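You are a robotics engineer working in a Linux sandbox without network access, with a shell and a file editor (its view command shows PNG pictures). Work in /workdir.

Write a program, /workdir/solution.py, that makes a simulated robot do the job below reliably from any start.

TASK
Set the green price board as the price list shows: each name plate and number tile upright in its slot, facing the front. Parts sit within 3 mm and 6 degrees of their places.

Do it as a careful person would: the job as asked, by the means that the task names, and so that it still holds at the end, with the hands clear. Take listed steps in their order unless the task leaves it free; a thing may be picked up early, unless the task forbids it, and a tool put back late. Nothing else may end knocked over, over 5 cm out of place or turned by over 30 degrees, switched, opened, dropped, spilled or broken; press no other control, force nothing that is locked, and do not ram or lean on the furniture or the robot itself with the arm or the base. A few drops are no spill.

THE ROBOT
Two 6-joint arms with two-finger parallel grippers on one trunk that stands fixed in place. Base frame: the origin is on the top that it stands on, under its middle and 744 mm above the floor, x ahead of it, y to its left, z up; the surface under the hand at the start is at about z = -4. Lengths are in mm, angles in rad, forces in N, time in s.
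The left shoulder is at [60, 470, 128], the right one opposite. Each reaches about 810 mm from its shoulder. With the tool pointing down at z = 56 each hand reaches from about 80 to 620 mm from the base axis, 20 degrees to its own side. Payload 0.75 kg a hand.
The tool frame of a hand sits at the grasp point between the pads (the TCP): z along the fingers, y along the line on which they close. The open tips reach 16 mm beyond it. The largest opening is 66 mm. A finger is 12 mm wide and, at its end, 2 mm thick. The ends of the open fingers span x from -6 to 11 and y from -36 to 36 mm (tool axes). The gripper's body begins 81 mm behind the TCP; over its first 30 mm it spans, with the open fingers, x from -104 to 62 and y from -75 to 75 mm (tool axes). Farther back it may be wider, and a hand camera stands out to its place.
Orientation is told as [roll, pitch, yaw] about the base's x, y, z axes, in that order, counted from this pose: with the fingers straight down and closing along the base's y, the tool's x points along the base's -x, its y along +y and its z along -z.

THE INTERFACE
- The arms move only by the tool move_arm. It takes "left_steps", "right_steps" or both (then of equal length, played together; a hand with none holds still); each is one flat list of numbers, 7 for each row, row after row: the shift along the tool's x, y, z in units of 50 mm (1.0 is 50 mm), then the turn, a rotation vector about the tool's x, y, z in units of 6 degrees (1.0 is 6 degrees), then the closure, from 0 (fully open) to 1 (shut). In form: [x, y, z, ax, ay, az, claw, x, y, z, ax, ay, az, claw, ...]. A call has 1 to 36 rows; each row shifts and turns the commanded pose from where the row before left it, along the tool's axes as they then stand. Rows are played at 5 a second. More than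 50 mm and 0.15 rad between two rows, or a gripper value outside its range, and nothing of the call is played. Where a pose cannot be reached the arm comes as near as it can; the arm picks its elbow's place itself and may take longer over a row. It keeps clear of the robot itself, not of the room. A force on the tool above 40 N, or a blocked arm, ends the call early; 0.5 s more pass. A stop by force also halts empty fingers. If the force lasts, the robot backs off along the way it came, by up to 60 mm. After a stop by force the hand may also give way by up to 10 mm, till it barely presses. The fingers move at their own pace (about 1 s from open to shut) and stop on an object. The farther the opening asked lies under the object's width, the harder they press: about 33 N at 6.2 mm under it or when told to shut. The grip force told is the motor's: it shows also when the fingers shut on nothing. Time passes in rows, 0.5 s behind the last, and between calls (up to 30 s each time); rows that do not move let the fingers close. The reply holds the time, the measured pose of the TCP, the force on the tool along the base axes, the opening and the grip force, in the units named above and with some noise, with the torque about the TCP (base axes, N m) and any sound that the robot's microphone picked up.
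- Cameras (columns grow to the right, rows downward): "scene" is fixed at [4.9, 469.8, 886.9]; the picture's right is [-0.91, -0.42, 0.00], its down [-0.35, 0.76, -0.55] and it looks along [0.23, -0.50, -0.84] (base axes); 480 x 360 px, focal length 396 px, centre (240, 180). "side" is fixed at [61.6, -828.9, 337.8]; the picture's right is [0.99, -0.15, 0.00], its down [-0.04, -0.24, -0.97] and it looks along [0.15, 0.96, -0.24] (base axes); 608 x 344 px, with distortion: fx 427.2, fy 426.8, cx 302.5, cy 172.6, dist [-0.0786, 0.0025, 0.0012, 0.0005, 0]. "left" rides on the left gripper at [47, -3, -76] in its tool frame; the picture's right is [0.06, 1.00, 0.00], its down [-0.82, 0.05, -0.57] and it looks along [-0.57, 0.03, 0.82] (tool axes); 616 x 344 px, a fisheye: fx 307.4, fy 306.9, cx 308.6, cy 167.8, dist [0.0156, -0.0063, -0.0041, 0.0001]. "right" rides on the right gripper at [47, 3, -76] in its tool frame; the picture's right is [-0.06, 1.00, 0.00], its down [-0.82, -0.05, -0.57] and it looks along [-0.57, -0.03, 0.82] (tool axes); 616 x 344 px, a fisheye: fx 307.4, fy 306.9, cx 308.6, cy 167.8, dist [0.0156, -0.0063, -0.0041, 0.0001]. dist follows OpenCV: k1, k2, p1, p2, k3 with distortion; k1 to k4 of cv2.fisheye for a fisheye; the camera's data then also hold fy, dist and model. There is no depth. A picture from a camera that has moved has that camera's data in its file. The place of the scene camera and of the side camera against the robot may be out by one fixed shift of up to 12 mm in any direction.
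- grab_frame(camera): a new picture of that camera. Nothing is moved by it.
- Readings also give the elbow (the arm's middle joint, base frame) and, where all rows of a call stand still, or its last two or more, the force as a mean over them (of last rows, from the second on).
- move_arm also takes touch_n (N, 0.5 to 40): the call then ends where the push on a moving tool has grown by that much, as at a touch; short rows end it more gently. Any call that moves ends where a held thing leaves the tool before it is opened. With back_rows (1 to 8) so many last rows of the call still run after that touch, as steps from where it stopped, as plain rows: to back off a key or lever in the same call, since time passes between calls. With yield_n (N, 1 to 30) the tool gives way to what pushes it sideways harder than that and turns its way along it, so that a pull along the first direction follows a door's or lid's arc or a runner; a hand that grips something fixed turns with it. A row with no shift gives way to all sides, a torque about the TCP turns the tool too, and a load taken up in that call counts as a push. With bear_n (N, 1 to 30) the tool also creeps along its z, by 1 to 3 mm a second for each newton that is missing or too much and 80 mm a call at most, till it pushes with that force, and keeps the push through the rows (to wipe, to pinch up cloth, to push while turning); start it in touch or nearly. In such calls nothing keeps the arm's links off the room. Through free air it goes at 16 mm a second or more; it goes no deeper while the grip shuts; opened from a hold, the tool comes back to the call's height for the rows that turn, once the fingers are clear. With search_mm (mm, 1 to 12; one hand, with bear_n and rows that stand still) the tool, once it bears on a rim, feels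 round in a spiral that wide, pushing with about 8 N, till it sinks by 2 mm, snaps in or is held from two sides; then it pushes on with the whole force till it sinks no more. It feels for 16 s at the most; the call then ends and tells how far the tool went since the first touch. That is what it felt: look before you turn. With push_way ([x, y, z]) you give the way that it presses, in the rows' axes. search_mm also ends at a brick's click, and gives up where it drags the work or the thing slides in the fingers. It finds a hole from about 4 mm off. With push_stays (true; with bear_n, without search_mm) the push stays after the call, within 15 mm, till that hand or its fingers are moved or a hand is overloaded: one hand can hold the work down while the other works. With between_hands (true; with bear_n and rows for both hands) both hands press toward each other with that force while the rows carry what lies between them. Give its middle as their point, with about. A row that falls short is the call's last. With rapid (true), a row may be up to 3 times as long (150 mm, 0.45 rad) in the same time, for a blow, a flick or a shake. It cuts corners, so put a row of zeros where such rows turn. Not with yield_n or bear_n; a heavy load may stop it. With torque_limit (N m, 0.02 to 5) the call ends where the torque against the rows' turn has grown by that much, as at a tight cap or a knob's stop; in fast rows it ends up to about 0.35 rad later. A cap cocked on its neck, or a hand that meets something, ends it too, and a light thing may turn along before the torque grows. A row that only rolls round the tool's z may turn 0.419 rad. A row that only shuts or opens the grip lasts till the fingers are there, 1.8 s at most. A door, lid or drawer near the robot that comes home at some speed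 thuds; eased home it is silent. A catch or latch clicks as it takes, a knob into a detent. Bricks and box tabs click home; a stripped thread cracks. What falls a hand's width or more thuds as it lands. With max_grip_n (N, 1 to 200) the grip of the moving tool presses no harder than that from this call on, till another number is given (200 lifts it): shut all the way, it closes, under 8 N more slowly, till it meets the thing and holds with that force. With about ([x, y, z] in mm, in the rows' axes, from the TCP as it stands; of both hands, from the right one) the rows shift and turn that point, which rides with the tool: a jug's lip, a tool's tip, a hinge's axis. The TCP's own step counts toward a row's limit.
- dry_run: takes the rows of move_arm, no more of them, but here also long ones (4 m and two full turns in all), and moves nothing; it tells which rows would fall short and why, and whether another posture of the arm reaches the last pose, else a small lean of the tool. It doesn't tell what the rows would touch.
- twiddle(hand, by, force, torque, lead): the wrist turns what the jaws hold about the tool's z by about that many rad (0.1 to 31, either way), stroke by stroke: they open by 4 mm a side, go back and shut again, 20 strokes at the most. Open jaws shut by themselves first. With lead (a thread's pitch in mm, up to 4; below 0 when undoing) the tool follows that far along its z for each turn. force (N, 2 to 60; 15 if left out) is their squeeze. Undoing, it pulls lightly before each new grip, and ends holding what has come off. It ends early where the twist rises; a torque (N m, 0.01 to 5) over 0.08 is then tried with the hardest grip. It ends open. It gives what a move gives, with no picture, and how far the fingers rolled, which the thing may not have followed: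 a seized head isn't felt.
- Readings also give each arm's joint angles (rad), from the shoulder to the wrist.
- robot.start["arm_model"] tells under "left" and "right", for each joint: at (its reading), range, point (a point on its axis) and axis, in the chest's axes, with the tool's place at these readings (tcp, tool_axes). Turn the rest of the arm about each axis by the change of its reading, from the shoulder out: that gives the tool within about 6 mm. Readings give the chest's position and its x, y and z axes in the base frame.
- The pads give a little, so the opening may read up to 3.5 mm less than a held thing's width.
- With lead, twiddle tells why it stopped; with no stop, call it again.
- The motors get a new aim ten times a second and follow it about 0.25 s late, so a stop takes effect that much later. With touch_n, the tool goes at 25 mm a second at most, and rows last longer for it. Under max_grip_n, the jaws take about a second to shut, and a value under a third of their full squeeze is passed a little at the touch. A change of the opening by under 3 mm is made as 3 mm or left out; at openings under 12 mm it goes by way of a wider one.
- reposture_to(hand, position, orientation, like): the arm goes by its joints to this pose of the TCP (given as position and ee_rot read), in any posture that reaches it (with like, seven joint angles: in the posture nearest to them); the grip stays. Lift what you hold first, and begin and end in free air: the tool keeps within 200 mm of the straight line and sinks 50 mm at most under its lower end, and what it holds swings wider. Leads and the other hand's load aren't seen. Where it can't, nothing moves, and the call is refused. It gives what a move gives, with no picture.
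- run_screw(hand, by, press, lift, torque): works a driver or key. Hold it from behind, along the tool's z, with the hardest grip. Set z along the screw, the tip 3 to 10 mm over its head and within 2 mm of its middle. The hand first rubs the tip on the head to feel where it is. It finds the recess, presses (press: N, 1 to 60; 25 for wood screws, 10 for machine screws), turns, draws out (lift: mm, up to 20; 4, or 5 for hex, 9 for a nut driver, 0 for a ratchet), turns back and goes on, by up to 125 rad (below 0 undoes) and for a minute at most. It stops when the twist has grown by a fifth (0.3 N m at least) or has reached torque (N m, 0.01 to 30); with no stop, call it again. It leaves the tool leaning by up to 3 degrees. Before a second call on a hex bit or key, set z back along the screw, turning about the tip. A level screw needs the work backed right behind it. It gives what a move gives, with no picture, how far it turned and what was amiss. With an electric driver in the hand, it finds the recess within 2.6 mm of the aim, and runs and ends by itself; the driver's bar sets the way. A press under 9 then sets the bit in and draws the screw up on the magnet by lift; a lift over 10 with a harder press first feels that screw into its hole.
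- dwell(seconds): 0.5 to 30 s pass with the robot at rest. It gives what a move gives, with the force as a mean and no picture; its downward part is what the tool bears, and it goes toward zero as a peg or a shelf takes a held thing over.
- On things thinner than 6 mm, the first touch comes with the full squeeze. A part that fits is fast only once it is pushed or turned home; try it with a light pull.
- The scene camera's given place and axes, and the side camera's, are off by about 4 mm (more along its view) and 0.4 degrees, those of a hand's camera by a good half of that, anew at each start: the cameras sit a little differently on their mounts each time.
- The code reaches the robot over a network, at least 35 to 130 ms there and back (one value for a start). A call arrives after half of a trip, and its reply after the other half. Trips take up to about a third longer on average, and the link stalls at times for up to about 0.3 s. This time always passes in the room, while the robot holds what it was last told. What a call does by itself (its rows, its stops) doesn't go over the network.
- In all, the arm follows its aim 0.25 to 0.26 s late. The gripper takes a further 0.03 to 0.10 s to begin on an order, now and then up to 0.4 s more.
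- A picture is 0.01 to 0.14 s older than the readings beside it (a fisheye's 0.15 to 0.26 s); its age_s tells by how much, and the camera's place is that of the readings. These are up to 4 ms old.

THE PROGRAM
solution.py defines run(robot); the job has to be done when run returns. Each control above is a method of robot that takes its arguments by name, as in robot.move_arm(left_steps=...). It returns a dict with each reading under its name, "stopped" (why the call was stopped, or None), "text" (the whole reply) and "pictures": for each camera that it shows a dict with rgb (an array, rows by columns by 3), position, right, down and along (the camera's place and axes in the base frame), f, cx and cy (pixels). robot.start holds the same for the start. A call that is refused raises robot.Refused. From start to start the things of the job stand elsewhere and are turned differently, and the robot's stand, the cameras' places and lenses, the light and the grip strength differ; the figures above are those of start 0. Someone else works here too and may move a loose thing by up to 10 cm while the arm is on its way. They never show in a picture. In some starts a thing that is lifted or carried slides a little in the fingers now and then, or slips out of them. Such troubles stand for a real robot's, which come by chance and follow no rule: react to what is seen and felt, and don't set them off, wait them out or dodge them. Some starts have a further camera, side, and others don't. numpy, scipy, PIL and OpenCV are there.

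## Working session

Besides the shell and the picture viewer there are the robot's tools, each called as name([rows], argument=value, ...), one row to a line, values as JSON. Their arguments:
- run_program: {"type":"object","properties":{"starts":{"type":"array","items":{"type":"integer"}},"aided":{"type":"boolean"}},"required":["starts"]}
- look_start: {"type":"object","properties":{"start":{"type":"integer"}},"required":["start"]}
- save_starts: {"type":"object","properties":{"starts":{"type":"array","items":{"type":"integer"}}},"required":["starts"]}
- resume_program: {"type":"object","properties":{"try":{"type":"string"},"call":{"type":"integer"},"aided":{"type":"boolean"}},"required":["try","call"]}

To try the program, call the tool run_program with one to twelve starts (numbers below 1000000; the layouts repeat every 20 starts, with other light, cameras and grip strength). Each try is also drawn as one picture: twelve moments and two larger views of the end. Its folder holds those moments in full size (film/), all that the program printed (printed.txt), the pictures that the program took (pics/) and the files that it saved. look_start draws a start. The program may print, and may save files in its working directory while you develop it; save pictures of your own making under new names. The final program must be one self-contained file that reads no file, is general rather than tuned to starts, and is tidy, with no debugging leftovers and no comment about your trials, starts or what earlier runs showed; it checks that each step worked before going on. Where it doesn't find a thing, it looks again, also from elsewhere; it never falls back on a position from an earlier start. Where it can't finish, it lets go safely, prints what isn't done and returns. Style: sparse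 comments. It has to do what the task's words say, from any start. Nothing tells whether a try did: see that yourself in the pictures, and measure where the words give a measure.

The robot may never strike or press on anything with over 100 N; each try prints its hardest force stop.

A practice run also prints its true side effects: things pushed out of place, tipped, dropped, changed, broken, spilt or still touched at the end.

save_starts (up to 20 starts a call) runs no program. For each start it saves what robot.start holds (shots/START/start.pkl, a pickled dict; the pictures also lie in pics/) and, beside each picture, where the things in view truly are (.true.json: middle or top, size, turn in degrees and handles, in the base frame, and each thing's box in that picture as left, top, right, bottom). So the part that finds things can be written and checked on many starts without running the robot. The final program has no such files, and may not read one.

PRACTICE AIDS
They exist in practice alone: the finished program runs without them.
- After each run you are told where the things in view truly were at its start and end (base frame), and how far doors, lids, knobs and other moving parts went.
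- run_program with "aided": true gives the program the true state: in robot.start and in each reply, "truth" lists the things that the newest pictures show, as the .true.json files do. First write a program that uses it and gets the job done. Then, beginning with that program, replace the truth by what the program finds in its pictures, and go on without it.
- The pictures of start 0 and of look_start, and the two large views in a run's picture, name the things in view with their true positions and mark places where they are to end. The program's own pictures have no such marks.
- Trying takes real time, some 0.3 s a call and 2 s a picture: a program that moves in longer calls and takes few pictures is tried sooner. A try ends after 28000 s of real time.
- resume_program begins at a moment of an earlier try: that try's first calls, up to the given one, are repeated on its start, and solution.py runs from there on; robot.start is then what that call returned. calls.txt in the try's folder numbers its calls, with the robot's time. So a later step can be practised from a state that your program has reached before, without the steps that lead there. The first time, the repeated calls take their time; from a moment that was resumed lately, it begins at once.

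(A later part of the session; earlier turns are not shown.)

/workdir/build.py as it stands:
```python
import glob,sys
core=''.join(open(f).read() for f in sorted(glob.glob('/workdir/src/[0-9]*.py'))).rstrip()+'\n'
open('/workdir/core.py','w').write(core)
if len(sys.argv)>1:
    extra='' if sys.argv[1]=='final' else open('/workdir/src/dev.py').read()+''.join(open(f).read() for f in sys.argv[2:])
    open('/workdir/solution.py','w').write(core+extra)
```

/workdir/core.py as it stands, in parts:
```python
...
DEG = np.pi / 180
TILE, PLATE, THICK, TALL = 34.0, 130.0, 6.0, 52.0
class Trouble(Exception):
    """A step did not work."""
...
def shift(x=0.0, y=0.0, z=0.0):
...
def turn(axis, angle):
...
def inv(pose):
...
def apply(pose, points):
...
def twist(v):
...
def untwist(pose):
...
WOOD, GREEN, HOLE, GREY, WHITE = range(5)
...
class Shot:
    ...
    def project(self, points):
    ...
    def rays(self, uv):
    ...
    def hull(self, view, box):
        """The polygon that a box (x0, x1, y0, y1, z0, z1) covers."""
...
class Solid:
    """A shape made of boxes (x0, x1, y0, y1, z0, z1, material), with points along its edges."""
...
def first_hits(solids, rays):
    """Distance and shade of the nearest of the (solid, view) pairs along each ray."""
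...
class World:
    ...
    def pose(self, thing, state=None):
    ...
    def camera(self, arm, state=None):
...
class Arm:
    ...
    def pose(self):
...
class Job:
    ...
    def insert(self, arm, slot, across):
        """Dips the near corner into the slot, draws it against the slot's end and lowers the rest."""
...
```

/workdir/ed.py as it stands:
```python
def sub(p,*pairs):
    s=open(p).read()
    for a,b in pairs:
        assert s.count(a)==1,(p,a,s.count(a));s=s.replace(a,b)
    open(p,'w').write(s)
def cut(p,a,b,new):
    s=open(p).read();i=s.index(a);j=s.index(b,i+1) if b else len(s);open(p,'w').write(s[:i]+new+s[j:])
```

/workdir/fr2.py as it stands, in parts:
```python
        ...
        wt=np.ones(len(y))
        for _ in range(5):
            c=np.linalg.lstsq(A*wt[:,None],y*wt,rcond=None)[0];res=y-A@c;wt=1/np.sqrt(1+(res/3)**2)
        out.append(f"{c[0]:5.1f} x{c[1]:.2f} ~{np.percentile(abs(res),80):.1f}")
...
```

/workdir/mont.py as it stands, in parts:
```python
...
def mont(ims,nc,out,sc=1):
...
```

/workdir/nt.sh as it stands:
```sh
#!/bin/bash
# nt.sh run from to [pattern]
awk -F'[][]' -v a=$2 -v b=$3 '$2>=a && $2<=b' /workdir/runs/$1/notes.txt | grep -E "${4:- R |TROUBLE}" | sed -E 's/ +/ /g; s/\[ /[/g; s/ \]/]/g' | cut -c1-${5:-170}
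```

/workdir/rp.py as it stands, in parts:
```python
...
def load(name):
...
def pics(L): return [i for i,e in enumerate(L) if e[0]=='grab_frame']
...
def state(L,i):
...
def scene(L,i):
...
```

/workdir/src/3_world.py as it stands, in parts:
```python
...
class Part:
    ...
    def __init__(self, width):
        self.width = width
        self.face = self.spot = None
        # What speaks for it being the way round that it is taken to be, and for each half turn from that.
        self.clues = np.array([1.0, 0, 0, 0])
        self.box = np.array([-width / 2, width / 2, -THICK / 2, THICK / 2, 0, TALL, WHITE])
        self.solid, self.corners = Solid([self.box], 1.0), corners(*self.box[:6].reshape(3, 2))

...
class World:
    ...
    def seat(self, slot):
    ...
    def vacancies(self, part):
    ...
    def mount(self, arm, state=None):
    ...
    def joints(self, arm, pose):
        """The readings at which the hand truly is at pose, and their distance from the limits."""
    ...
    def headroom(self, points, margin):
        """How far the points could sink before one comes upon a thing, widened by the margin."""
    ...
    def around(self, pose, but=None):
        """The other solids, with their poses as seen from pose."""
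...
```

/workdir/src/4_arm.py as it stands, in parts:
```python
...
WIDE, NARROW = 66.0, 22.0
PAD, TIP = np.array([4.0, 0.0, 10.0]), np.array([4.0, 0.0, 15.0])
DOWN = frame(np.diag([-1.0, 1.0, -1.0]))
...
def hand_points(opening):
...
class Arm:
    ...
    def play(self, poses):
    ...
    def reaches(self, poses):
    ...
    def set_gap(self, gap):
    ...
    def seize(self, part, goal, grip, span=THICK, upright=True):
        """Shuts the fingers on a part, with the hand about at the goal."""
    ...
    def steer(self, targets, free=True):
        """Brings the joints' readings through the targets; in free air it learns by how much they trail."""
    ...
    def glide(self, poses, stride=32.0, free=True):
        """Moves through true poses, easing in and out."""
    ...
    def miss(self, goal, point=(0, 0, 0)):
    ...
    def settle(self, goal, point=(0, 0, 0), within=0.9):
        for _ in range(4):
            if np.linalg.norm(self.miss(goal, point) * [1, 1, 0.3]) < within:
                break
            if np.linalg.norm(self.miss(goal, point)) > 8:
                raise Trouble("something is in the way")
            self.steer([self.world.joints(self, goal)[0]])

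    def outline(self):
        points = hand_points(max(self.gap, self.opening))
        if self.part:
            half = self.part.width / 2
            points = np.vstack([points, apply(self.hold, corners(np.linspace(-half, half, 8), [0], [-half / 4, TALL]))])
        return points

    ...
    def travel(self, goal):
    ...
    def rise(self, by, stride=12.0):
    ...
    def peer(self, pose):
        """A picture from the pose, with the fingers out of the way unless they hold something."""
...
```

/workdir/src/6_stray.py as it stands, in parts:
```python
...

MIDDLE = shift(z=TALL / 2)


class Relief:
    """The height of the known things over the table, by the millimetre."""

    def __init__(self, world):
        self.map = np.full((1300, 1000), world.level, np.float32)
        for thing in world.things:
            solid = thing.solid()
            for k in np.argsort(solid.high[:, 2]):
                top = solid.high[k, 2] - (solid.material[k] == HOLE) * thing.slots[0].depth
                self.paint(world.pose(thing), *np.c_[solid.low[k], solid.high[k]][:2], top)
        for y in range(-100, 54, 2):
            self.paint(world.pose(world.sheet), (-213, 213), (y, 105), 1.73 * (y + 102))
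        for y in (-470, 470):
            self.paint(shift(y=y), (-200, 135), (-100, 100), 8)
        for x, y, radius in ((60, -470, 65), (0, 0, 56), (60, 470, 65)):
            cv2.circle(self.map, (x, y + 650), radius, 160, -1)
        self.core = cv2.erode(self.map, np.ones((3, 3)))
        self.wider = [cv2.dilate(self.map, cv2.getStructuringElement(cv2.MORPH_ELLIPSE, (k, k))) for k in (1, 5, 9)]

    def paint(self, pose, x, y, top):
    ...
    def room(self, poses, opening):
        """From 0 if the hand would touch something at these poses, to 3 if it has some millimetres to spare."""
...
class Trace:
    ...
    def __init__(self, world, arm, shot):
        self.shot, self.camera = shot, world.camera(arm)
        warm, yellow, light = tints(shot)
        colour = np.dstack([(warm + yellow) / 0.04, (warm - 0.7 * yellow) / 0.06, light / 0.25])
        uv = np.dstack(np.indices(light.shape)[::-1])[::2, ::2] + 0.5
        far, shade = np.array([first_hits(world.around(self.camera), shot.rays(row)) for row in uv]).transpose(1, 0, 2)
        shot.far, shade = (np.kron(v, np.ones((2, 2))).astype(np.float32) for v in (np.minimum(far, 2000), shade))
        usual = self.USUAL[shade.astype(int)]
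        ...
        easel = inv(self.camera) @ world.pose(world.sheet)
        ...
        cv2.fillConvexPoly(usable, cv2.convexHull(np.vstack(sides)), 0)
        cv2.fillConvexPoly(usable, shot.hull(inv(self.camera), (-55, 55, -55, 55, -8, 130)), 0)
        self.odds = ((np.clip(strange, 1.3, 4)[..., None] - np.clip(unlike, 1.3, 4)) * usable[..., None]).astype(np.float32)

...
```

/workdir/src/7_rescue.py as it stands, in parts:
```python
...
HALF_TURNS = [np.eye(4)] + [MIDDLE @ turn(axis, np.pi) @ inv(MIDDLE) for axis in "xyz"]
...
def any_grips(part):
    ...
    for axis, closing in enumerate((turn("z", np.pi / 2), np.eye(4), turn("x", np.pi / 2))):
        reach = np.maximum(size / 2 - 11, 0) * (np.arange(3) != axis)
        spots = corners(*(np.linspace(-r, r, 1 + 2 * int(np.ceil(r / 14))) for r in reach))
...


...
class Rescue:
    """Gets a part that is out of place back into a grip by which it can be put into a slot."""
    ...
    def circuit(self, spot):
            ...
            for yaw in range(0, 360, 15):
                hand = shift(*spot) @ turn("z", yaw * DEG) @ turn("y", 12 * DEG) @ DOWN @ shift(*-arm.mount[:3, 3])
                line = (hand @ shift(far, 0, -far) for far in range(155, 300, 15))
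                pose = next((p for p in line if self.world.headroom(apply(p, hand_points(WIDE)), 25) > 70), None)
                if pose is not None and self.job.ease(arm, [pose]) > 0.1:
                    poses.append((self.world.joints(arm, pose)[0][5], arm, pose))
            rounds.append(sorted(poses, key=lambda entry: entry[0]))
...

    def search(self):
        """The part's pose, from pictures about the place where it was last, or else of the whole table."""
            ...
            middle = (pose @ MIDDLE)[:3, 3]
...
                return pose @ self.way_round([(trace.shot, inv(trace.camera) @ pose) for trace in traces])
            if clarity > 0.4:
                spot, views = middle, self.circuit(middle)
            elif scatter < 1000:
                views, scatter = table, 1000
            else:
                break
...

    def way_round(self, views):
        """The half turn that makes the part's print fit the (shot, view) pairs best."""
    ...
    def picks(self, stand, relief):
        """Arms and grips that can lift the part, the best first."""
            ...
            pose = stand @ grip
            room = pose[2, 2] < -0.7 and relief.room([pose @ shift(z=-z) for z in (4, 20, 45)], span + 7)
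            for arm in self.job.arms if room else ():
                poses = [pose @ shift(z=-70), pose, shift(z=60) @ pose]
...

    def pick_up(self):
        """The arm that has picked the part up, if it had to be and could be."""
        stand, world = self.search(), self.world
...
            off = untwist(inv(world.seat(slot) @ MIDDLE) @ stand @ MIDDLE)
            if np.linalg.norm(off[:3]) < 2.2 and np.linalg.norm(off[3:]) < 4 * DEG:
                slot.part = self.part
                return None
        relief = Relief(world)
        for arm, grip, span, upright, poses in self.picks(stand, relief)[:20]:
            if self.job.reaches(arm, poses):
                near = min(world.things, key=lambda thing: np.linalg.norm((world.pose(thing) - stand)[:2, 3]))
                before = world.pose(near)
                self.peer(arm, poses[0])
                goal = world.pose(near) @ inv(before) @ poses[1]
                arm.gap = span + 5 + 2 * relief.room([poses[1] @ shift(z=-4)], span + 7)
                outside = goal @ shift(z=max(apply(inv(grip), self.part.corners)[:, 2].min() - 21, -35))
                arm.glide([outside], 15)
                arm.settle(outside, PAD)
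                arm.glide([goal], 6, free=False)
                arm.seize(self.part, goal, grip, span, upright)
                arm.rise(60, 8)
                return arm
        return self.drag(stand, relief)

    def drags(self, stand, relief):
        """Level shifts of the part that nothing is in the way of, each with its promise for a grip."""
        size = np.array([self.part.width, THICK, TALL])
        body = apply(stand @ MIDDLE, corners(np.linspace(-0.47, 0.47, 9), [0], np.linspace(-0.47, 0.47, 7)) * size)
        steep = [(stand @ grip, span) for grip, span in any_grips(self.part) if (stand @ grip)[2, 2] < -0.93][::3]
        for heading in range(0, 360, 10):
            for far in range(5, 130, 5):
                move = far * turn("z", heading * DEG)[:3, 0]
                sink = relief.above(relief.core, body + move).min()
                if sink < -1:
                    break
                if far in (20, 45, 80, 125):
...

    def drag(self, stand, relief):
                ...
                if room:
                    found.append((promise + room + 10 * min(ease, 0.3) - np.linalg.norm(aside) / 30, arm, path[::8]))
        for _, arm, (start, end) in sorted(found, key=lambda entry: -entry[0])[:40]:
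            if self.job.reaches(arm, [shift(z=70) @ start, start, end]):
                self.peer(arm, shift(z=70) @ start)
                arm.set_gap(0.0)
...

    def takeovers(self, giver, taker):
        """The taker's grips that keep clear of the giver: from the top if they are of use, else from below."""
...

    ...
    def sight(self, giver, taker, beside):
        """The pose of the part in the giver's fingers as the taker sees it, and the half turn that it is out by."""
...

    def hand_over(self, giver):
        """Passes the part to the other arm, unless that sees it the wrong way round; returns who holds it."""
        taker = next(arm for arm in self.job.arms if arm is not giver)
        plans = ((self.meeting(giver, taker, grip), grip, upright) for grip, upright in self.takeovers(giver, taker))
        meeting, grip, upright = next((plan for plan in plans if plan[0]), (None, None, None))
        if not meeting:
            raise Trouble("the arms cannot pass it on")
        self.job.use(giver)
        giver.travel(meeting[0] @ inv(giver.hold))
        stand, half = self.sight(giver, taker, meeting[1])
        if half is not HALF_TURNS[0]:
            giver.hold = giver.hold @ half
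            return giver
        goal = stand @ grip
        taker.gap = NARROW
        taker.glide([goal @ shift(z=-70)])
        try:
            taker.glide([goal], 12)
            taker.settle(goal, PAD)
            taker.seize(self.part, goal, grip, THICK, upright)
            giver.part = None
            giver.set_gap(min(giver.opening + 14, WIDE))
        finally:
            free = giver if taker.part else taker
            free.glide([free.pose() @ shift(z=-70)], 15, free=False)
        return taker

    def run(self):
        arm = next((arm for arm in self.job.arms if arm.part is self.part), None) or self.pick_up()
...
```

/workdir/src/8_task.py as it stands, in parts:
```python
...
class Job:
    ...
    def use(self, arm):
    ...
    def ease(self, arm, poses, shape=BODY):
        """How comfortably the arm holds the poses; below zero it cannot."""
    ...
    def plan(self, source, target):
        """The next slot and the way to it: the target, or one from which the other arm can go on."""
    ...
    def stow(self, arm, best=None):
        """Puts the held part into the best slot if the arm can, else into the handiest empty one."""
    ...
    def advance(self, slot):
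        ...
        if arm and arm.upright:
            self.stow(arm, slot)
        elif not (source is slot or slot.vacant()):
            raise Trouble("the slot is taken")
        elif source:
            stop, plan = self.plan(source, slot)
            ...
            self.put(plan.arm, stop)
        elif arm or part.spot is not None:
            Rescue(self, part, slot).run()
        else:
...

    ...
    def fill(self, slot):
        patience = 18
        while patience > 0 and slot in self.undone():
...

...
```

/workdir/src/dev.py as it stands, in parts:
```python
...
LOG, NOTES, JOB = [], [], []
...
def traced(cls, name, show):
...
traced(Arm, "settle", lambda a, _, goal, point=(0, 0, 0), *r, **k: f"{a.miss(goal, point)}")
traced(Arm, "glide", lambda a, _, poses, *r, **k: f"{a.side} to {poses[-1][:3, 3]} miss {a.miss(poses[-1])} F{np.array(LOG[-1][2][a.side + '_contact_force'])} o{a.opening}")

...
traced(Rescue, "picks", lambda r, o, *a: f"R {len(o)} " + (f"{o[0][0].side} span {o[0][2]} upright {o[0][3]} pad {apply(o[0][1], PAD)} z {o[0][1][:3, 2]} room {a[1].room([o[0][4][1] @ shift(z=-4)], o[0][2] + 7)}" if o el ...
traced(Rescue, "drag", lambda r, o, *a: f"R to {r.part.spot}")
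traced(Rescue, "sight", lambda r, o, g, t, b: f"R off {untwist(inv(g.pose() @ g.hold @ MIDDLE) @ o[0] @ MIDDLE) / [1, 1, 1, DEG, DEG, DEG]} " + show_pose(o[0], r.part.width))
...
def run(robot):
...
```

View /workdir/v/m.png

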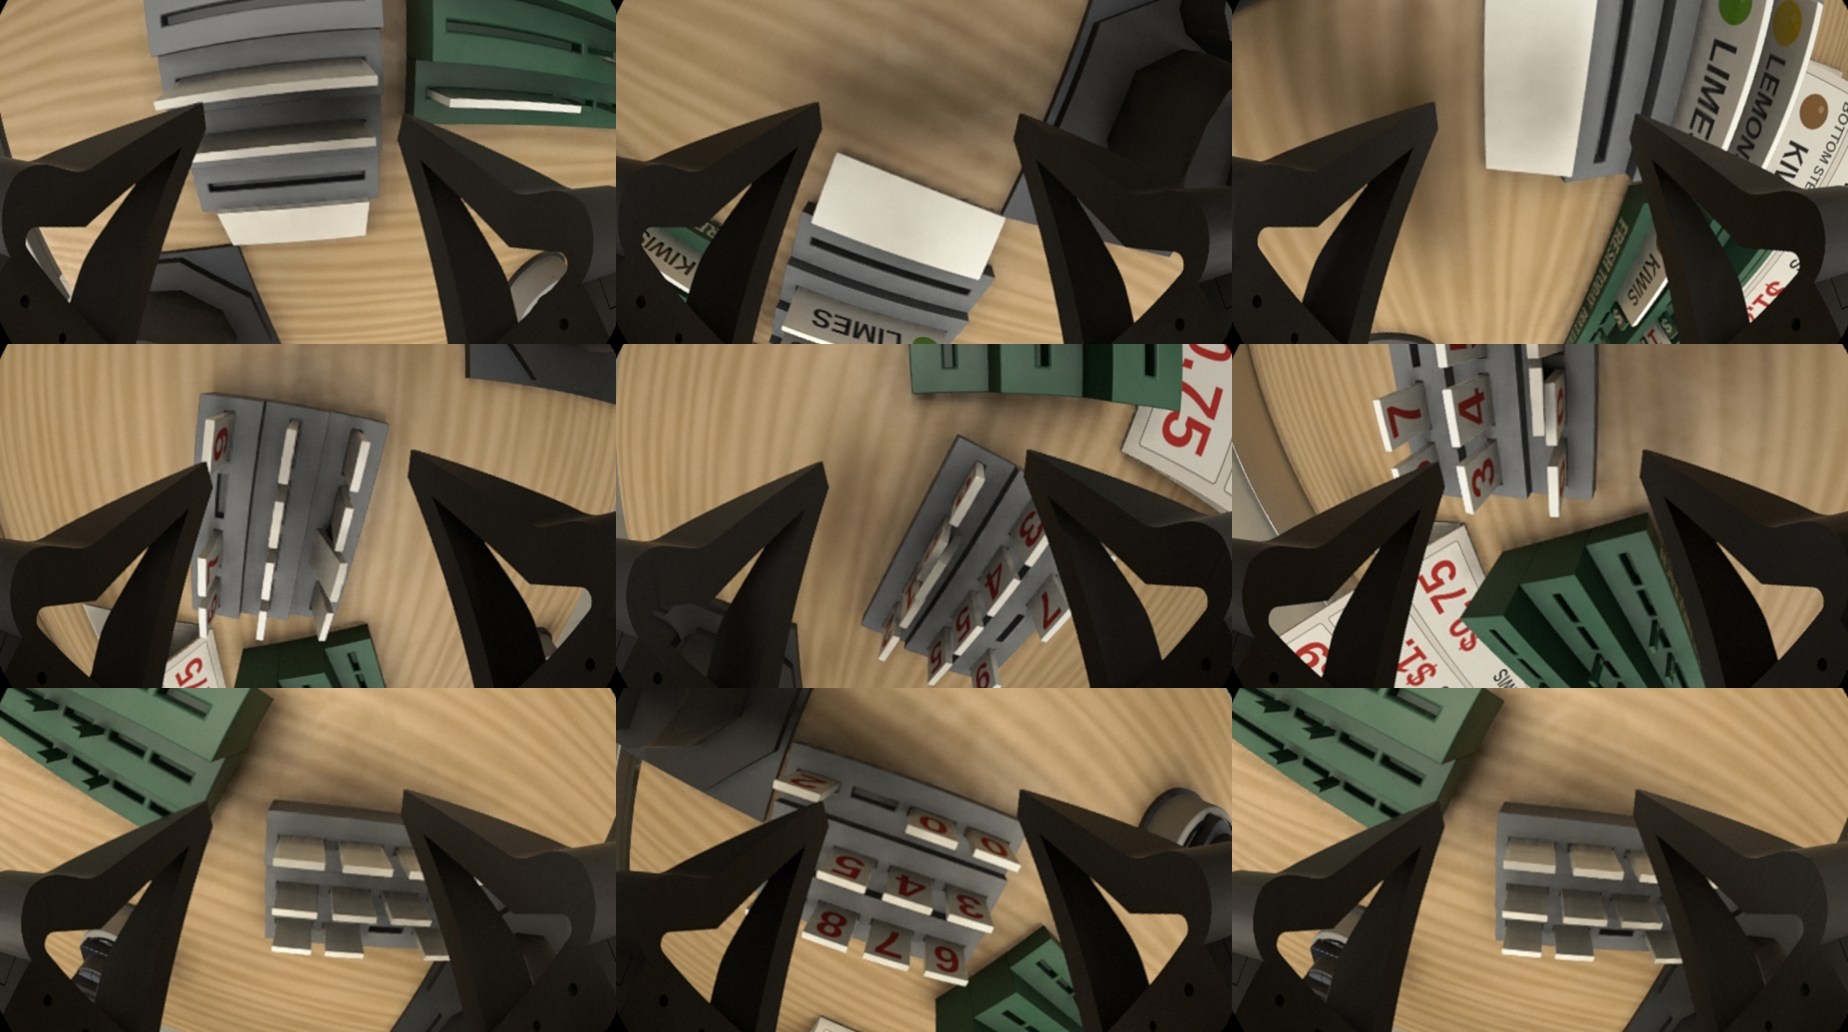

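```bash
cd /workdir && cat > /tmp/a.py <<'E'
import sys;sys.path.insert(0,'/workdir')
from rp import *
ims=[]
for r,ii,y0 in [('021_start40',(276,280),470),('021_start41',(97,99,101,103,144,146,148),-470)]:
    L=load(r);P=pics(L)
    if y0>0:
        for i in (290,291):
            w,arms=state(L,i+1);a=arms['left'];print(i,a.pose()[:3,3],a.pose()[:3,2],a.pose()[:3,0],L[i][2]['left_contact_force'],L[i][2]['left_moment'],w.level,[apply(a.pose(),[4,s*31.5,15]) for s in(1,-1)])
        print(L[291][2]['text'][:600])
    for i in ii:
        i=min(P,key=lambda j:abs(j-i));im=cv2.imread(L[i][2]['file']);w,a,sh=scene(L,i);v=inv(w.camera(a))
        im=(255*(im/255)**.7).astype(np.uint8)
        t=np.linspace(0,2*np.pi,40)
        c=np.array([[-40,-100],[150,-100],[150,100],[-40,100]])+[0,y0]
        for pts,col in [(np.c_[60+65*np.cos(t),y0+65*np.sin(t),70+0*t],(0,0,255)),(np.c_[np.linspace(c[:-1],c[1:],10,axis=1).reshape(-1,2),np.full(30,8)],(0,255,0))]:
            cv2.polylines(im,[np.round(sh.project(apply(v,pts))).astype(np.int32)],False,col)
        ims.append(im)
mont(ims,3,'/workdir/v/m.png',1)
E
python3 /tmp/a.py
```

```text
290 [175.98 296.23  28.4 ] [ 0.31 -0.03 -0.95] [ 0.11  0.99 -0.  ] [1.2, -4.1, -0.7] [0.06, -0.01, 0.01] -4.297232918540228 [array([210.79, 296.57,  23.82]), array([151.18, 302.88,   4.44])]
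291 [179.12 294.91  20.69] [ 0.31 -0.03 -0.95] [ 0.1  1.  -0. ] [1.0, -1.0, 4.4] [-0.07, 0.15, -0.03] -4.297232918540228 [array([213.94, 295.44,  16.15]), array([154.32, 301.37,  -3.31])]
time_s: 665.2
left_position: [177.5, 292.8, 19.4]
left_ee_rot: [0.314, -0.012, -1.71]
left_contact_force: [1.0, -1.0, 4.4]
left_moment: [-0.07, 0.15, -0.03]
left_opening: 62.7
left_grip_force: 0.1
left_joint angles: [1.243, -0.274, 0.0, 2.686, -0.478, 0.63, -0.091]
left_elbow: [52.0, 493.0, 432.9]
right_position: [301.7, -514.0, 288.3]
right_ee_rot: [0.045, 0.234, -0.262]
right_contact_force: [0.0, -0.1, 0.3]
right_moment: [-0.02, 0.04, 0.0]
right_opening: 18.9
right_grip_force: 0.0
right_joint angles: [-0.223, -0.211, 0.0, 1.62, 0.058, 1.965, 0.058]
right_elbow: [56.0, -469.1, 434.1]
left joi
```

View /workdir/v/m.png

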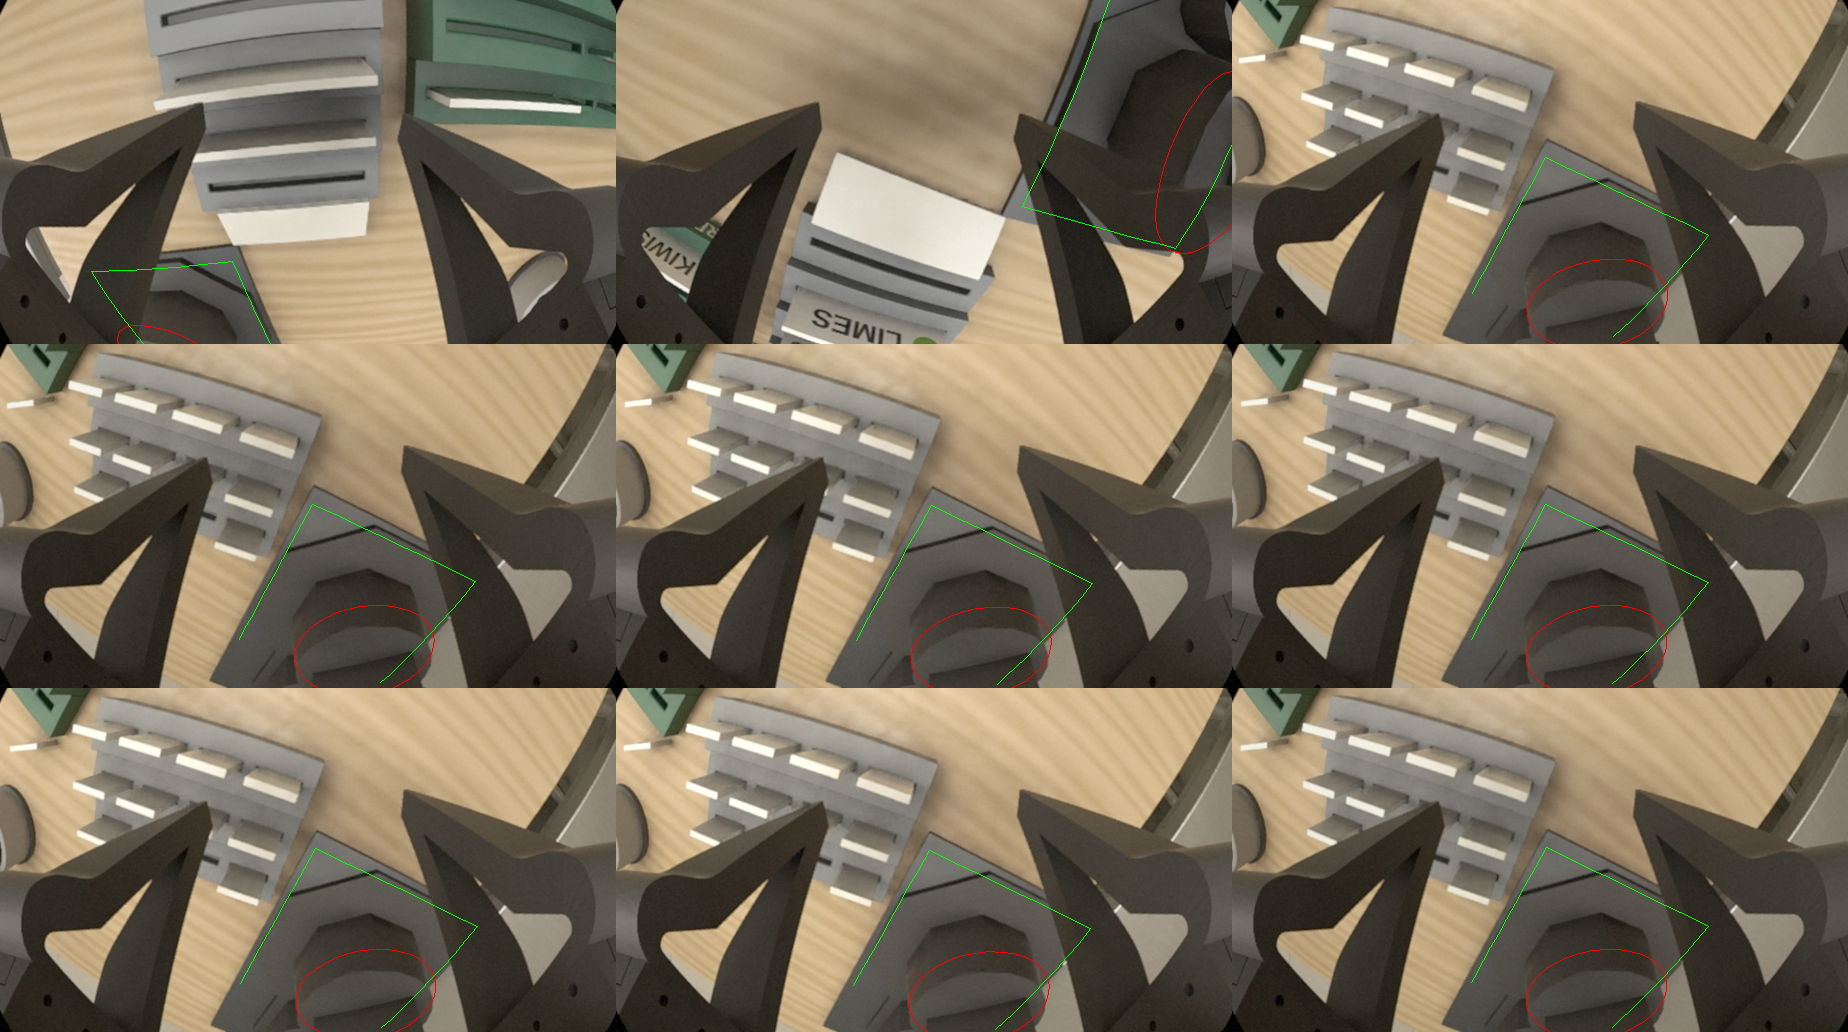

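```bash
cd /workdir && grep -h "drag" runs/021_*/notes.txt; ./nt.sh 021_start43 195 240 | grep -v way_round; echo; ./nt.sh 021_start41 503 700 " R |TROUBLE|edge_on" 150
```

```text
[809] drag R to [398.5 237.8  -3.8]
[201] R END True [318.6 -78.8 102.1] tilt 0 yaw -87 up[0. 0. 1.] true number nine [0.4 -0.2 -0.1] tilt 0 yaw -87.0
[210] seize R left o5.0 True pad [41.4 -0. 34.1] F[-0.8 -0.1 2.]
[213] R DROP 0.22241501182472345
[223] R locate 5.1 [162.8 375.5 37.4] tilt 36 yaw -112 up[0. 0.6 0.8] true avocado name [0.2 -1.5 -0.4] tilt 38 yaw -111.0
[223] picks R 31 left span 6.0 upright False pad [54. 0. 11.] z [-0.5 0. -0.9] room 3
[232] seize R left o5.0 False pad [55.2 0. 11.7] F[-3.9 -1.6 9.5]
[237] sight R off [-2.1 -7.5 -3.7 4.5 0.1 -1.2] [314.1 -3.3 310.3] tilt 97 yaw 20 up[0.7 -0.7 -0.1] true avocado name [5.9 2.3 -6.3] tilt 100 yaw 20.0

[511] seize R right o5.0 True pad [-0.5 0. 32.2] F[-0.7 -2.6 -0.9]
[514] R DROP 0.9804205580638476
[522] R locate 1.3 [226.7 -71.3 64.3] tilt 65 yaw 72 up[-0.9 0. 0.4] true number four [3.3 2.3 -1.3] tilt 116 yaw 71.0
[522] way_round R [0.9 -0.6 -0.5 -0.3] False
[522] picks R 147 right span 6.0 upright False pad [-6. 0. 11.] z [0.9 0. 0.5] room 3
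[529] seize R right o5.0 False pad [-6.4 -0. 9.8] F[-1.1 0.9 4.1]
[535] way_round R [1.7 -0.6 -0.4 -0.3] True
[535] sight R off [3.3 2.1 1.5 0. 3.7 0.2] [218.3 3.5 305.1] tilt 65 yaw 118 up[-0.9 0.3 0.4] true number four [4.7 1.5 -0.1] tilt 65 yaw 118.0
[539] seize R left o5.0 True pad [-0.3 0. 32.7] F[1.3 -0.2 0.8]
[547] edge_on True [-0.9 1.1] -0.0 True
[559] edge_on False [0.4 0.1] -0.7 True
[559] R END True [238.2 -37.1 63.4] tilt 0 yaw -109 up[0. 0. 1.] true number four [2.8 2.1 -0.4] tilt 0 yaw -109.0
[567] seize R right o5.0 True pad [0.3 -0. 32.8] F[0.3 0.8 1.5]
[570] R DROP 0.9662642004504184
[578] R locate 0.5 [224.2 -77.3 64.4] tilt 1 yaw 72 up[0. 0. 1.] true number eight [3.8 2.3 -1.4] tilt 0 yaw -108.0
[587] R locate 2.1 [122.6 -50.3 11.] tilt 90 yaw -159 up[-1. -0.1 0.] true number one t [3.4 2.3 -1.] tilt 90 yaw -70.0
[596] R locate 4.8 [122.7 -50. 10.7] tilt 90 yaw -152 up[-1. 0.1 -0.] true number one t [3.3 2. -0.7] tilt 90 yaw -70.0
[596] way_round R [-0.1 -3.8 -0.4 -3.3] False
[596] picks R 47 left span 6.0 upright False pad [-6. 0. 41.] z [1. 0. 0.] room 3
[604] seize R left o5.0 False pad [-6.8 0. 40.9] F[0.4 -2.2 4.1]
[609] way_round R [-0.2 -3.8 -0.6 -3.3] True
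[609] sight R off [3.8 -2.3 -1.2 2.9 0.3 -1.4] [221.9 -3.7 309.6] tilt 135 yaw -88 up[-0.7 -0.1 -0.7] true number one t [0.1 3.7 -0.6] tilt 134 yaw -9
[614] seize R right o5.3 False pad [-0.1 0. 12.6] F[1.4 2.9 1.8]
[622] way_round R [-0.2 -3.8 -0.7 -3.3] True
[622] sight R off [-3.6 0.3 1.1 -0.7 -2.6 0.1] [320.1 -0.1 312.2] tilt 91 yaw -4 up[-1. -0.3 -0.] true number one t [3.9 3.1 -2.2] tilt 92 yaw -5.0
[625] seize R left o5.0 True pad [1.3 -0. 32.4] F[-2.3 2.9 -0.1]
[634] edge_on True [0.5 0.7] 0.3 True
[640] edge_on True [0.6 -1.1] -0.1 True
[646] edge_on True [-0.1 -0.4] -0.5 True
[648] attempt TROUBLE advance [7] it does not enter its slot
[652] edge_on True [-0.1 -0.2] -0.4 True
[658] edge_on True [-0.1 -0.2] -0.3 True
[664] edge_on True [0.1 0.1] -0.6 True
[666] attempt TROUBLE advance [7] it does not enter its slot
[670] edge_on True [0.1 -0.1] -0.3 True
[676] edge_on True [1.1 1.] -7.7 MOVED True
[676] attempt TROUBLE advance [7] out of reach
[680] edge_on True [-0.1 0.2] -0.0 True
[692] edge_on False [0.1 -0.1] 0.0 True
```

```bash
cd /workdir && ./nt.sh 021_start41 785 852 " R |TROUBLE" | grep -v way_round; ./nt.sh 021_start41 803 809 "glide";./nt.sh 021_start41 822 828 "glide|move_arm"; echo; ./nt.sh 021_start40 180 218 " R |TROUBLE" 150;./nt.sh 021_start40 195 201 "glide|move_arm"
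```

```text
[792] R locate 3.8 [356. 222.9 -3.2] tilt 91 yaw -17 up[0. -1. -0.] true kiwi name pl [0. 2.1 -0.8] tilt 90 yaw -17.0
[801] R locate 11.5 [356.3 222.4 -3.8] tilt 89 yaw 162 up[-0. -1. 0.] true kiwi name pl [-0.3 2.6 -0.2] tilt 90 yaw -17.0
[801] picks R 0 
[809] drag R to [398.5 237.8 -3.8]
[818] R locate 7.6 [398.1 236.9 -4.] tilt 89 yaw 162 up[-0. -1. 0.] true kiwi name pl [0.9 3.1 -0.] tilt 90 yaw -18.0
[818] picks R 72 left span 52.0 upright False pad [0. 0. 26.] z [0. 1. -0.] room 2
[825] seize R left o51.2 False pad [1.7 -2.7 26.] F[-0.8 2.2 9.]
[827] attempt TROUBLE advance [0] it slipped from the fingers
[835] R locate 1.8 [185. 179.6 11.6] tilt 87 yaw 159 up[-0.2 1. 0.] true kiwi name pl [-0. 1.4 -0.6] tilt 90 yaw -21.0
[844] R locate 10.5 [184.5 180.3 11.2] tilt 90 yaw -22 up[0.2 -1. -0.] true kiwi name pl [0.5 0.7 -0.2] tilt 90 yaw -21.0
[844] picks R 242 left span 52.0 upright False pad [0. 0. 26.] z [-0.3 1. -0.] room 3
[850] seize R left o51.2 False pad [0.4 0.5 26.] F[-0.8 1.1 1.6]
[803] glide left to [349.9 242.2 83.2] miss [-0.4 -1.3 -1.] F[0.6 -1. 1.4] o66.0
[806] glide left to [349.9 242.2 21.2] miss [-0.5 0.4 -0.1] F[0.3 -1.6 1.7] o0.0
[807] glide left to [349.9 242.2 9.2] miss [-1.3 1.9 -4.7] F[-1.7 1.1 11.1] o0.0
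[808] glide left to [392.1 257.6 9.2] miss [-0.3 2.2 -4.7] F[-2.1 -0.3 7.8] o0.0
[809] glide left to [392.5 255.4 83.9] miss [0.4 -0.1 -0.6] F[-0.2 0.7 -2.6] o0.0
[822] glide left to [401.8 236.1 20.1] miss [0.2 -2. 0.5] F[0.9 -0.7 1.5] o61.1
[824] glide left to [401.9 236. 6.1] miss [-1.5 0.2 -2.8] F[-1.8 1.1 10.5] o61.1
[826] glide left to [403.7 236.2 68.8] miss [0.1 1.5 -0.4] F[-0.6 0.2 -2.9] o51.2
[827] move_arm ['stopped: stopped in row 20 (left hand): the held thing left the tool; the commanded pose is now the measured one', 'stopped in row 20 (left hand): the he
[828] glide left to [419.9 169.2 187.1] miss [-1.6 5.2 -6.4] F[-0.2 -0.3 1.6] o65.3

[182] R DROP 0.403375469665757
[190] R locate 1.9 [331.3 226.5 70.6] tilt 11 yaw 83 up[-0.2 0. 1.] true kiwi name pl [3.7 0.5 -0.6] tilt 11 yaw -97.0
[190] way_round R [1.2 -1.1 0.1 -0.9] False
[190] picks R 315 left span 6.0 upright True pad [-41. 0. 35.] z [-0.2 0. -1.] room 3
[199] seize R left o4.9 True pad [-40.8 0. 35.1] F[-1.6 -0.2 2.7]
[200] attempt TROUBLE advance [0] it slipped from the fingers
[208] R locate 5.2 [340.7 232.5 52.4] tilt 91 yaw 82 up[-0.1 -1. -0.] true kiwi name pl [3.3 1.5 -1.4] tilt 90 yaw -98.0
[208] way_round R [3.8 -0. -2.5 0.] False
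[208] picks R 23 left span 52.0 upright False pad [24.1 -0.8 26.] z [-0.3 1. -0.] room 3
[216] seize R left o51.1 False pad [24.1 -0. 26.] F[0.8 -0.8 6.1]
[195] glide left to [336. 263.3 116.5] miss [1.1 -0.3 0.2] F[-0.8 -0.7 2.1] o16.6
[198] glide left to [336.1 264. 81.5] miss [-1. 0.3 -0.6] F[-0.2 -0.3 2.5] o16.6
[200] move_arm ['stopped: stopped in row 10 (left hand): the held thing left the tool; the commanded pose is now the measured one', 'stopped in row 10 (left hand): the he
[201] glide left to [422.3 286.1 160.1] miss [-0.5 1.4 -5.2] F[-3.3 1.3 -1.2] o65.7
```

```bash
cd /workdir && cat > /tmp/e.py <<'E'
import sys;sys.path.insert(0,'/workdir')
from ed import *
sub('src/3_world.py',('''        self.face = self.spot = None
''','''        self.face = self.spot = None
        self.fumbled = False
'''))
sub('src/6_stray.py',('''        cv2.fillConvexPoly(usable, shot.hull(inv(self.camera), (-55, 55, -55, 55, -8, 130)), 0)
''',''),
('''MIDDLE = shift(z=TALL / 2)
''','''MIDDLE = shift(z=TALL / 2)
# The pale foot of the robot's mast and the grey bases of its arms.
FEET = Solid([(-55, 55, -55, 55, -8, 62, WHITE)] + [(-60, 60 + half, y - half, y + half, -8, top, GREY)
                                                    for y in (-470, 470) for half, top in ((102, 2), (65, 160))], 50)
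'''),('self.paint(shift(y=y), (-200, 135), (-100, 100), 8)','self.paint(shift(y=y), (-200, 160), (-100, 100), 3)'),
('''        far, shade = np.array([first_hits(world.around(self.camera), shot.rays(row)) for row in uv]).transpose(1, 0, 2)
''','''        solids = world.around(self.camera) + [(FEET, inv(self.camera))]
        far, shade = np.array([first_hits(solids, shot.rays(row)) for row in uv]).transpose(1, 0, 2)
'''))
sub('src/4_arm.py',('''    def outline(self):''','''    def creep(self, goal, force):
        """Goes to the goal in small steps, or only until the fingers bear on something with that force."""
        start, pushes = self.pose(), []
        step = untwist(inv(start) @ goal)
        for share in np.linspace(0, 1, 2 + int(np.linalg.norm(step[:3]) / 2))[1:]:
            self.steer([self.world.joints(self, start @ twist(share * step))[0]], free=False)
            pushes.append(-goal[:3, 2] @ self.reply[f"{self.side}_contact_force"])
            if pushes[-1] > pushes[0] + force:
                break

    def outline(self):'''))
p='src/7_rescue.py'
sub(p,('size / 2 - 11, 0)','size / 2 - 8, 0)'),
('''                hand = shift(*spot) @ turn("z", yaw * DEG) @ turn("y", 12 * DEG) @ DOWN @ shift(*-arm.mount[:3, 3])
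                line = (hand @ shift(far, 0, -far) for far in range(155, 300, 15))
                pose = next((p for p in line if self.world.headroom(apply(p, hand_points(WIDE)), 25) > 70), None)
                if pose is not None and self.job.ease(arm, [pose]) > 0.1:
''','''                hands = (shift(*spot) @ turn("z", yaw * DEG) @ turn("y", lean * DEG) @ DOWN
                         @ shift(*(far, 0, -far) - arm.mount[:3, 3]) for lean in (12, 28, -6) for far in range(155, 260, 15))
                pose = next((hand for hand in hands if self.job.ease(arm, [hand]) > 0.1
                             and self.world.headroom(apply(hand, hand_points(WIDE)), 25) > 70), None)
                if pose is not None:
'''),
('''            if clarity > 0.6 and np.linalg.norm((middle - spot) * [1, 1, 0.4]) < 50:
                self.part.clues = 0.1 * np.array([(pose @ half)[2, 2] for half in HALF_TURNS])
                return pose @ self.way_round([(trace.shot, inv(trace.camera) @ pose) for trace in traces])
            if clarity > 0.4:
''','''            self.part.clues = 0.1 * np.array([(pose @ half)[2, 2] for half in HALF_TURNS])
            half = self.way_round([(trace.shot, inv(trace.camera) @ pose) for trace in traces])
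            if clarity + max(0, self.part.clues[0]) > 0.8 and np.linalg.norm((middle - spot) * [1, 1, 0.4]) < 50:
                self.part.spot = middle
                return pose @ half
            if clarity > 0.3:
'''),('        for _ in range(4):\n            traces','        for _ in range(5):\n            traces'),
('''            room = pose[2, 2] < -0.7 and relief.room([pose @ shift(z=-z) for z in (4, 20, 45)], span + 7)
''','''            room = (pose[2, 2] < -0.7 and relief.room([pose @ shift(z=-4)], span + 1)
                    and relief.room([pose @ shift(z=-z) for z in (4, 20, 45)], span + 7))
'''))
cut(p,'    def pick_up(','    def drags(','''    def pick_up(self):
        """Finds the part and lifts it, or first draws it elsewhere, unless it stands in a slot as it should."""
        stand, relief = self.search(), Relief(self.world)
        fumbled, self.part.fumbled = self.part.fumbled, False
        for slot in self.world.vacancies(self.part):
            off = untwist(inv(self.world.seat(slot) @ MIDDLE) @ stand @ MIDDLE)
            if np.linalg.norm(off[:3]) < 2.2 and np.linalg.norm(off[3:]) < 4 * DEG:
                slot.part = self.part
                return
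        if not any(step(stand, relief) for step in (self.lift, self.drag)[::-1 if fumbled else 1]):
            raise Trouble("a fallen part cannot be gripped")

    def approach(self, arm, pose):
        """Takes a last picture from the pose; returns how much it corrects the place of the nearest thing."""
        near = min(self.world.things, key=lambda thing: np.linalg.norm((self.world.pose(thing) - pose)[:2, 3]))
        before = self.world.pose(near)
        self.peer(arm, pose)
        return self.world.pose(near) @ inv(before)

    def lift(self, stand, relief):
        for arm, grip, span, upright, poses in self.picks(stand, relief)[:20]:
            if self.job.reaches(arm, poses):
                self.part.fumbled = True
                goal = self.approach(arm, poses[0]) @ poses[1]
                arm.gap = span + 5 + 2 * relief.room([poses[1] @ shift(z=-4)], span + 7)
                outside = goal @ shift(z=max(apply(inv(grip), self.part.corners)[:, 2].min() - 21, -35))
                arm.glide([outside], 15)
                arm.settle(outside, PAD)
                arm.creep(goal, 7)
                arm.seize(self.part, goal, grip, span, upright)
                arm.rise(60, 8)
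                self.part.fumbled = False
                return True
        return False

''')
cut(p,'                self.peer(arm, shift(z=70) @ start)','    def takeovers(','''                start = self.approach(arm, shift(z=70) @ start) @ start
                arm.set_gap(0.0)
                arm.glide([shift(z=8) @ start], 12)
                arm.creep(shift(z=-6) @ start, 5)
                arm.play([shift(*share * move) @ arm.aim for share in np.linspace(0, 1, 25)])
                self.part.spot = self.part.spot + move
                arm.rise(70)
                return True
        return False

''')
sub(p,('''np.linalg.norm(aside) / 30, arm, path[::8]))''','''np.linalg.norm(aside) / 30, arm, touch, move))'''),
('for _, arm, (start, end) in','for _, arm, start, move in'),('[shift(z=70) @ start, start, end]','[shift(z=70) @ start, start, shift(*move) @ start]'))
cut(p,'    def hand_over(',None,'''    def hand_over(self, giver):
        """Passes the part to the other arm, unless that sees it the other way round."""
        taker = next(arm for arm in self.job.arms if arm is not giver)
        plans = ((self.meeting(giver, taker, grip), grip, upright) for grip, upright in self.takeovers(giver, taker))
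        meeting, grip, upright = next((plan for plan in plans if plan[0]), (None, None, None))
        if not meeting:
            raise Trouble("the arms cannot pass it on")
        self.job.use(giver)
        giver.travel(meeting[0] @ inv(giver.hold))
        stand, half = self.sight(giver, taker, meeting[1])
        if half is not HALF_TURNS[0]:
            giver.hold = giver.hold @ half
            return
        goal = stand @ grip
        taker.gap = NARROW
        taker.glide([goal @ shift(z=-70)])
        try:
            taker.glide([goal], 12)
            taker.settle(goal, PAD)
            taker.seize(self.part, goal, grip, THICK, upright)
            giver.part = None
            giver.set_gap(min(giver.opening + 14, WIDE))
        finally:
            free = giver if taker.part else taker
            free.glide([free.pose() @ shift(z=-70)], 15, free=False)


''')
sub('src/8_task.py',('''            self.stow(arm, slot)
        elif not''','''            self.stow(arm, slot)
        elif arm:
            Rescue(self, part, slot).hand_over(arm)
        elif not'''),('''        elif arm or part.spot is not None:
            Rescue(self, part, slot).run()''','''        elif part.spot is not None:
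            Rescue(self, part, slot).pick_up()'''),('patience = 18','patience = 30'),('else 3\n','else 4\n'))
sub('src/dev.py',('f"R to {r.part.spot}"','f"R {o} to {r.part.spot}"'),('traced(Arm, "glide"','''traced(Arm, "creep", lambda a, _, goal, f: f"R miss {a.miss(goal)} F{np.array(LOG[-1][2][a.side + '_contact_force'])}")
traced(Arm, "glide"'''))
E
python3 /tmp/e.py && python3 build.py dev src/x5.py && python3 loc.py 2>&1 | tail -24
```

```text
0 40 34.0 s1.7 [-1.  -1.1 -0.1] 1 0 0 3+2s
1 40 130.0 s6.1 [-0.6  0.7  0.1] 89 90 0 3+5s
2 40 34.0 s2.1 [0.1 0.4 0.4] 1 0 1 3+2s
3 41 34.0 s1.0 [-3.8 -0.1  1.2] 25 25 1 3+2s
4 41 130.0 s1.6 None 0 None None 2+5s
5 41 34.0 s5.7 [-2.  -0.8  0.7] 89 90 -1 2+2s
6 41 130.0 s1.1 [ 0.2 -0.9  0.9] 1 0 -1 2+5s
7 43 34.0 s2.4 None 8 None None 2+2s
8 43 130.0 s6.4 [ 2.4  2.3 -0.2] 90 90 -1 3+5s
9 43 34.0 s1.5 [ 0.7  0.3 -0.1] 89 90 15 2+2s
10 43 130.0 s2.7 [-240.1  -93.6   19.1] 90 90 2 3+5s
11 44 34.0 s1.6 [0.9 0.4 0.8] 25 28 1 2+2s
12 44 130.0 s1.2 [-2.2  1.4 -0.8] 11 10 0 2+5s
13 44 34.0 s6.0 [ 2.6  0.4 -0.4] 90 90 0 3+2s
14 44 130.0 s1.0 [0.1 0.1 0.3] 1 0 0 3+5s
15 46 34.0 s2.5 [ 0.6 -0.   0.4] 53 53 1 3+2s
16 46 130.0 s1.7 [-1.3  0.9  0.6] 5 5 0 2+5s
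17 46 34.0 s6.6 [-0.3 -0.6 -0.2] 90 90 0 3+2s
18 46 130.0 s7.5 [-1.   0.2 -0.9] 89 90 0 2+5s
19 48 34.0 s4.1 [-27.6 -27.  -12.3] 89 9 -27 2+2s
20 48 130.0 s0.8 [-0.  -0.   0.2] 1 0 0 3+5s
21 48 34.0 s1.6 [-0.8  0.4 -0.6] 24 24 1 2+2s
22 48 130.0 s2.8 [-0.9  1.   0.5] 0 0 0 3+5s
```

```bash
cd /workdir && cat > /tmp/e.py <<'E'
import sys;sys.path.insert(0,'/workdir')
from ed import *
sub('src/4_arm.py',('''            if pushes[-1] > pushes[0] + force:
                break
''','''            if pushes[-1] > pushes[0] + force:
                break
        return start @ twist(share * step)
'''))
sub('src/7_rescue.py',('''                arm.creep(shift(z=-6) @ start, 5)
                arm.play([shift(*share * move) @ arm.aim for share in np.linspace(0, 1, 25)])
''','''                pressed = arm.creep(shift(z=-6) @ start, 5)
                arm.glide([pressed, shift(*move) @ pressed], 6, free=False)
'''))
E
python3 /tmp/e.py && python3 build.py dev src/x5.py
```

```text
(no output)
```

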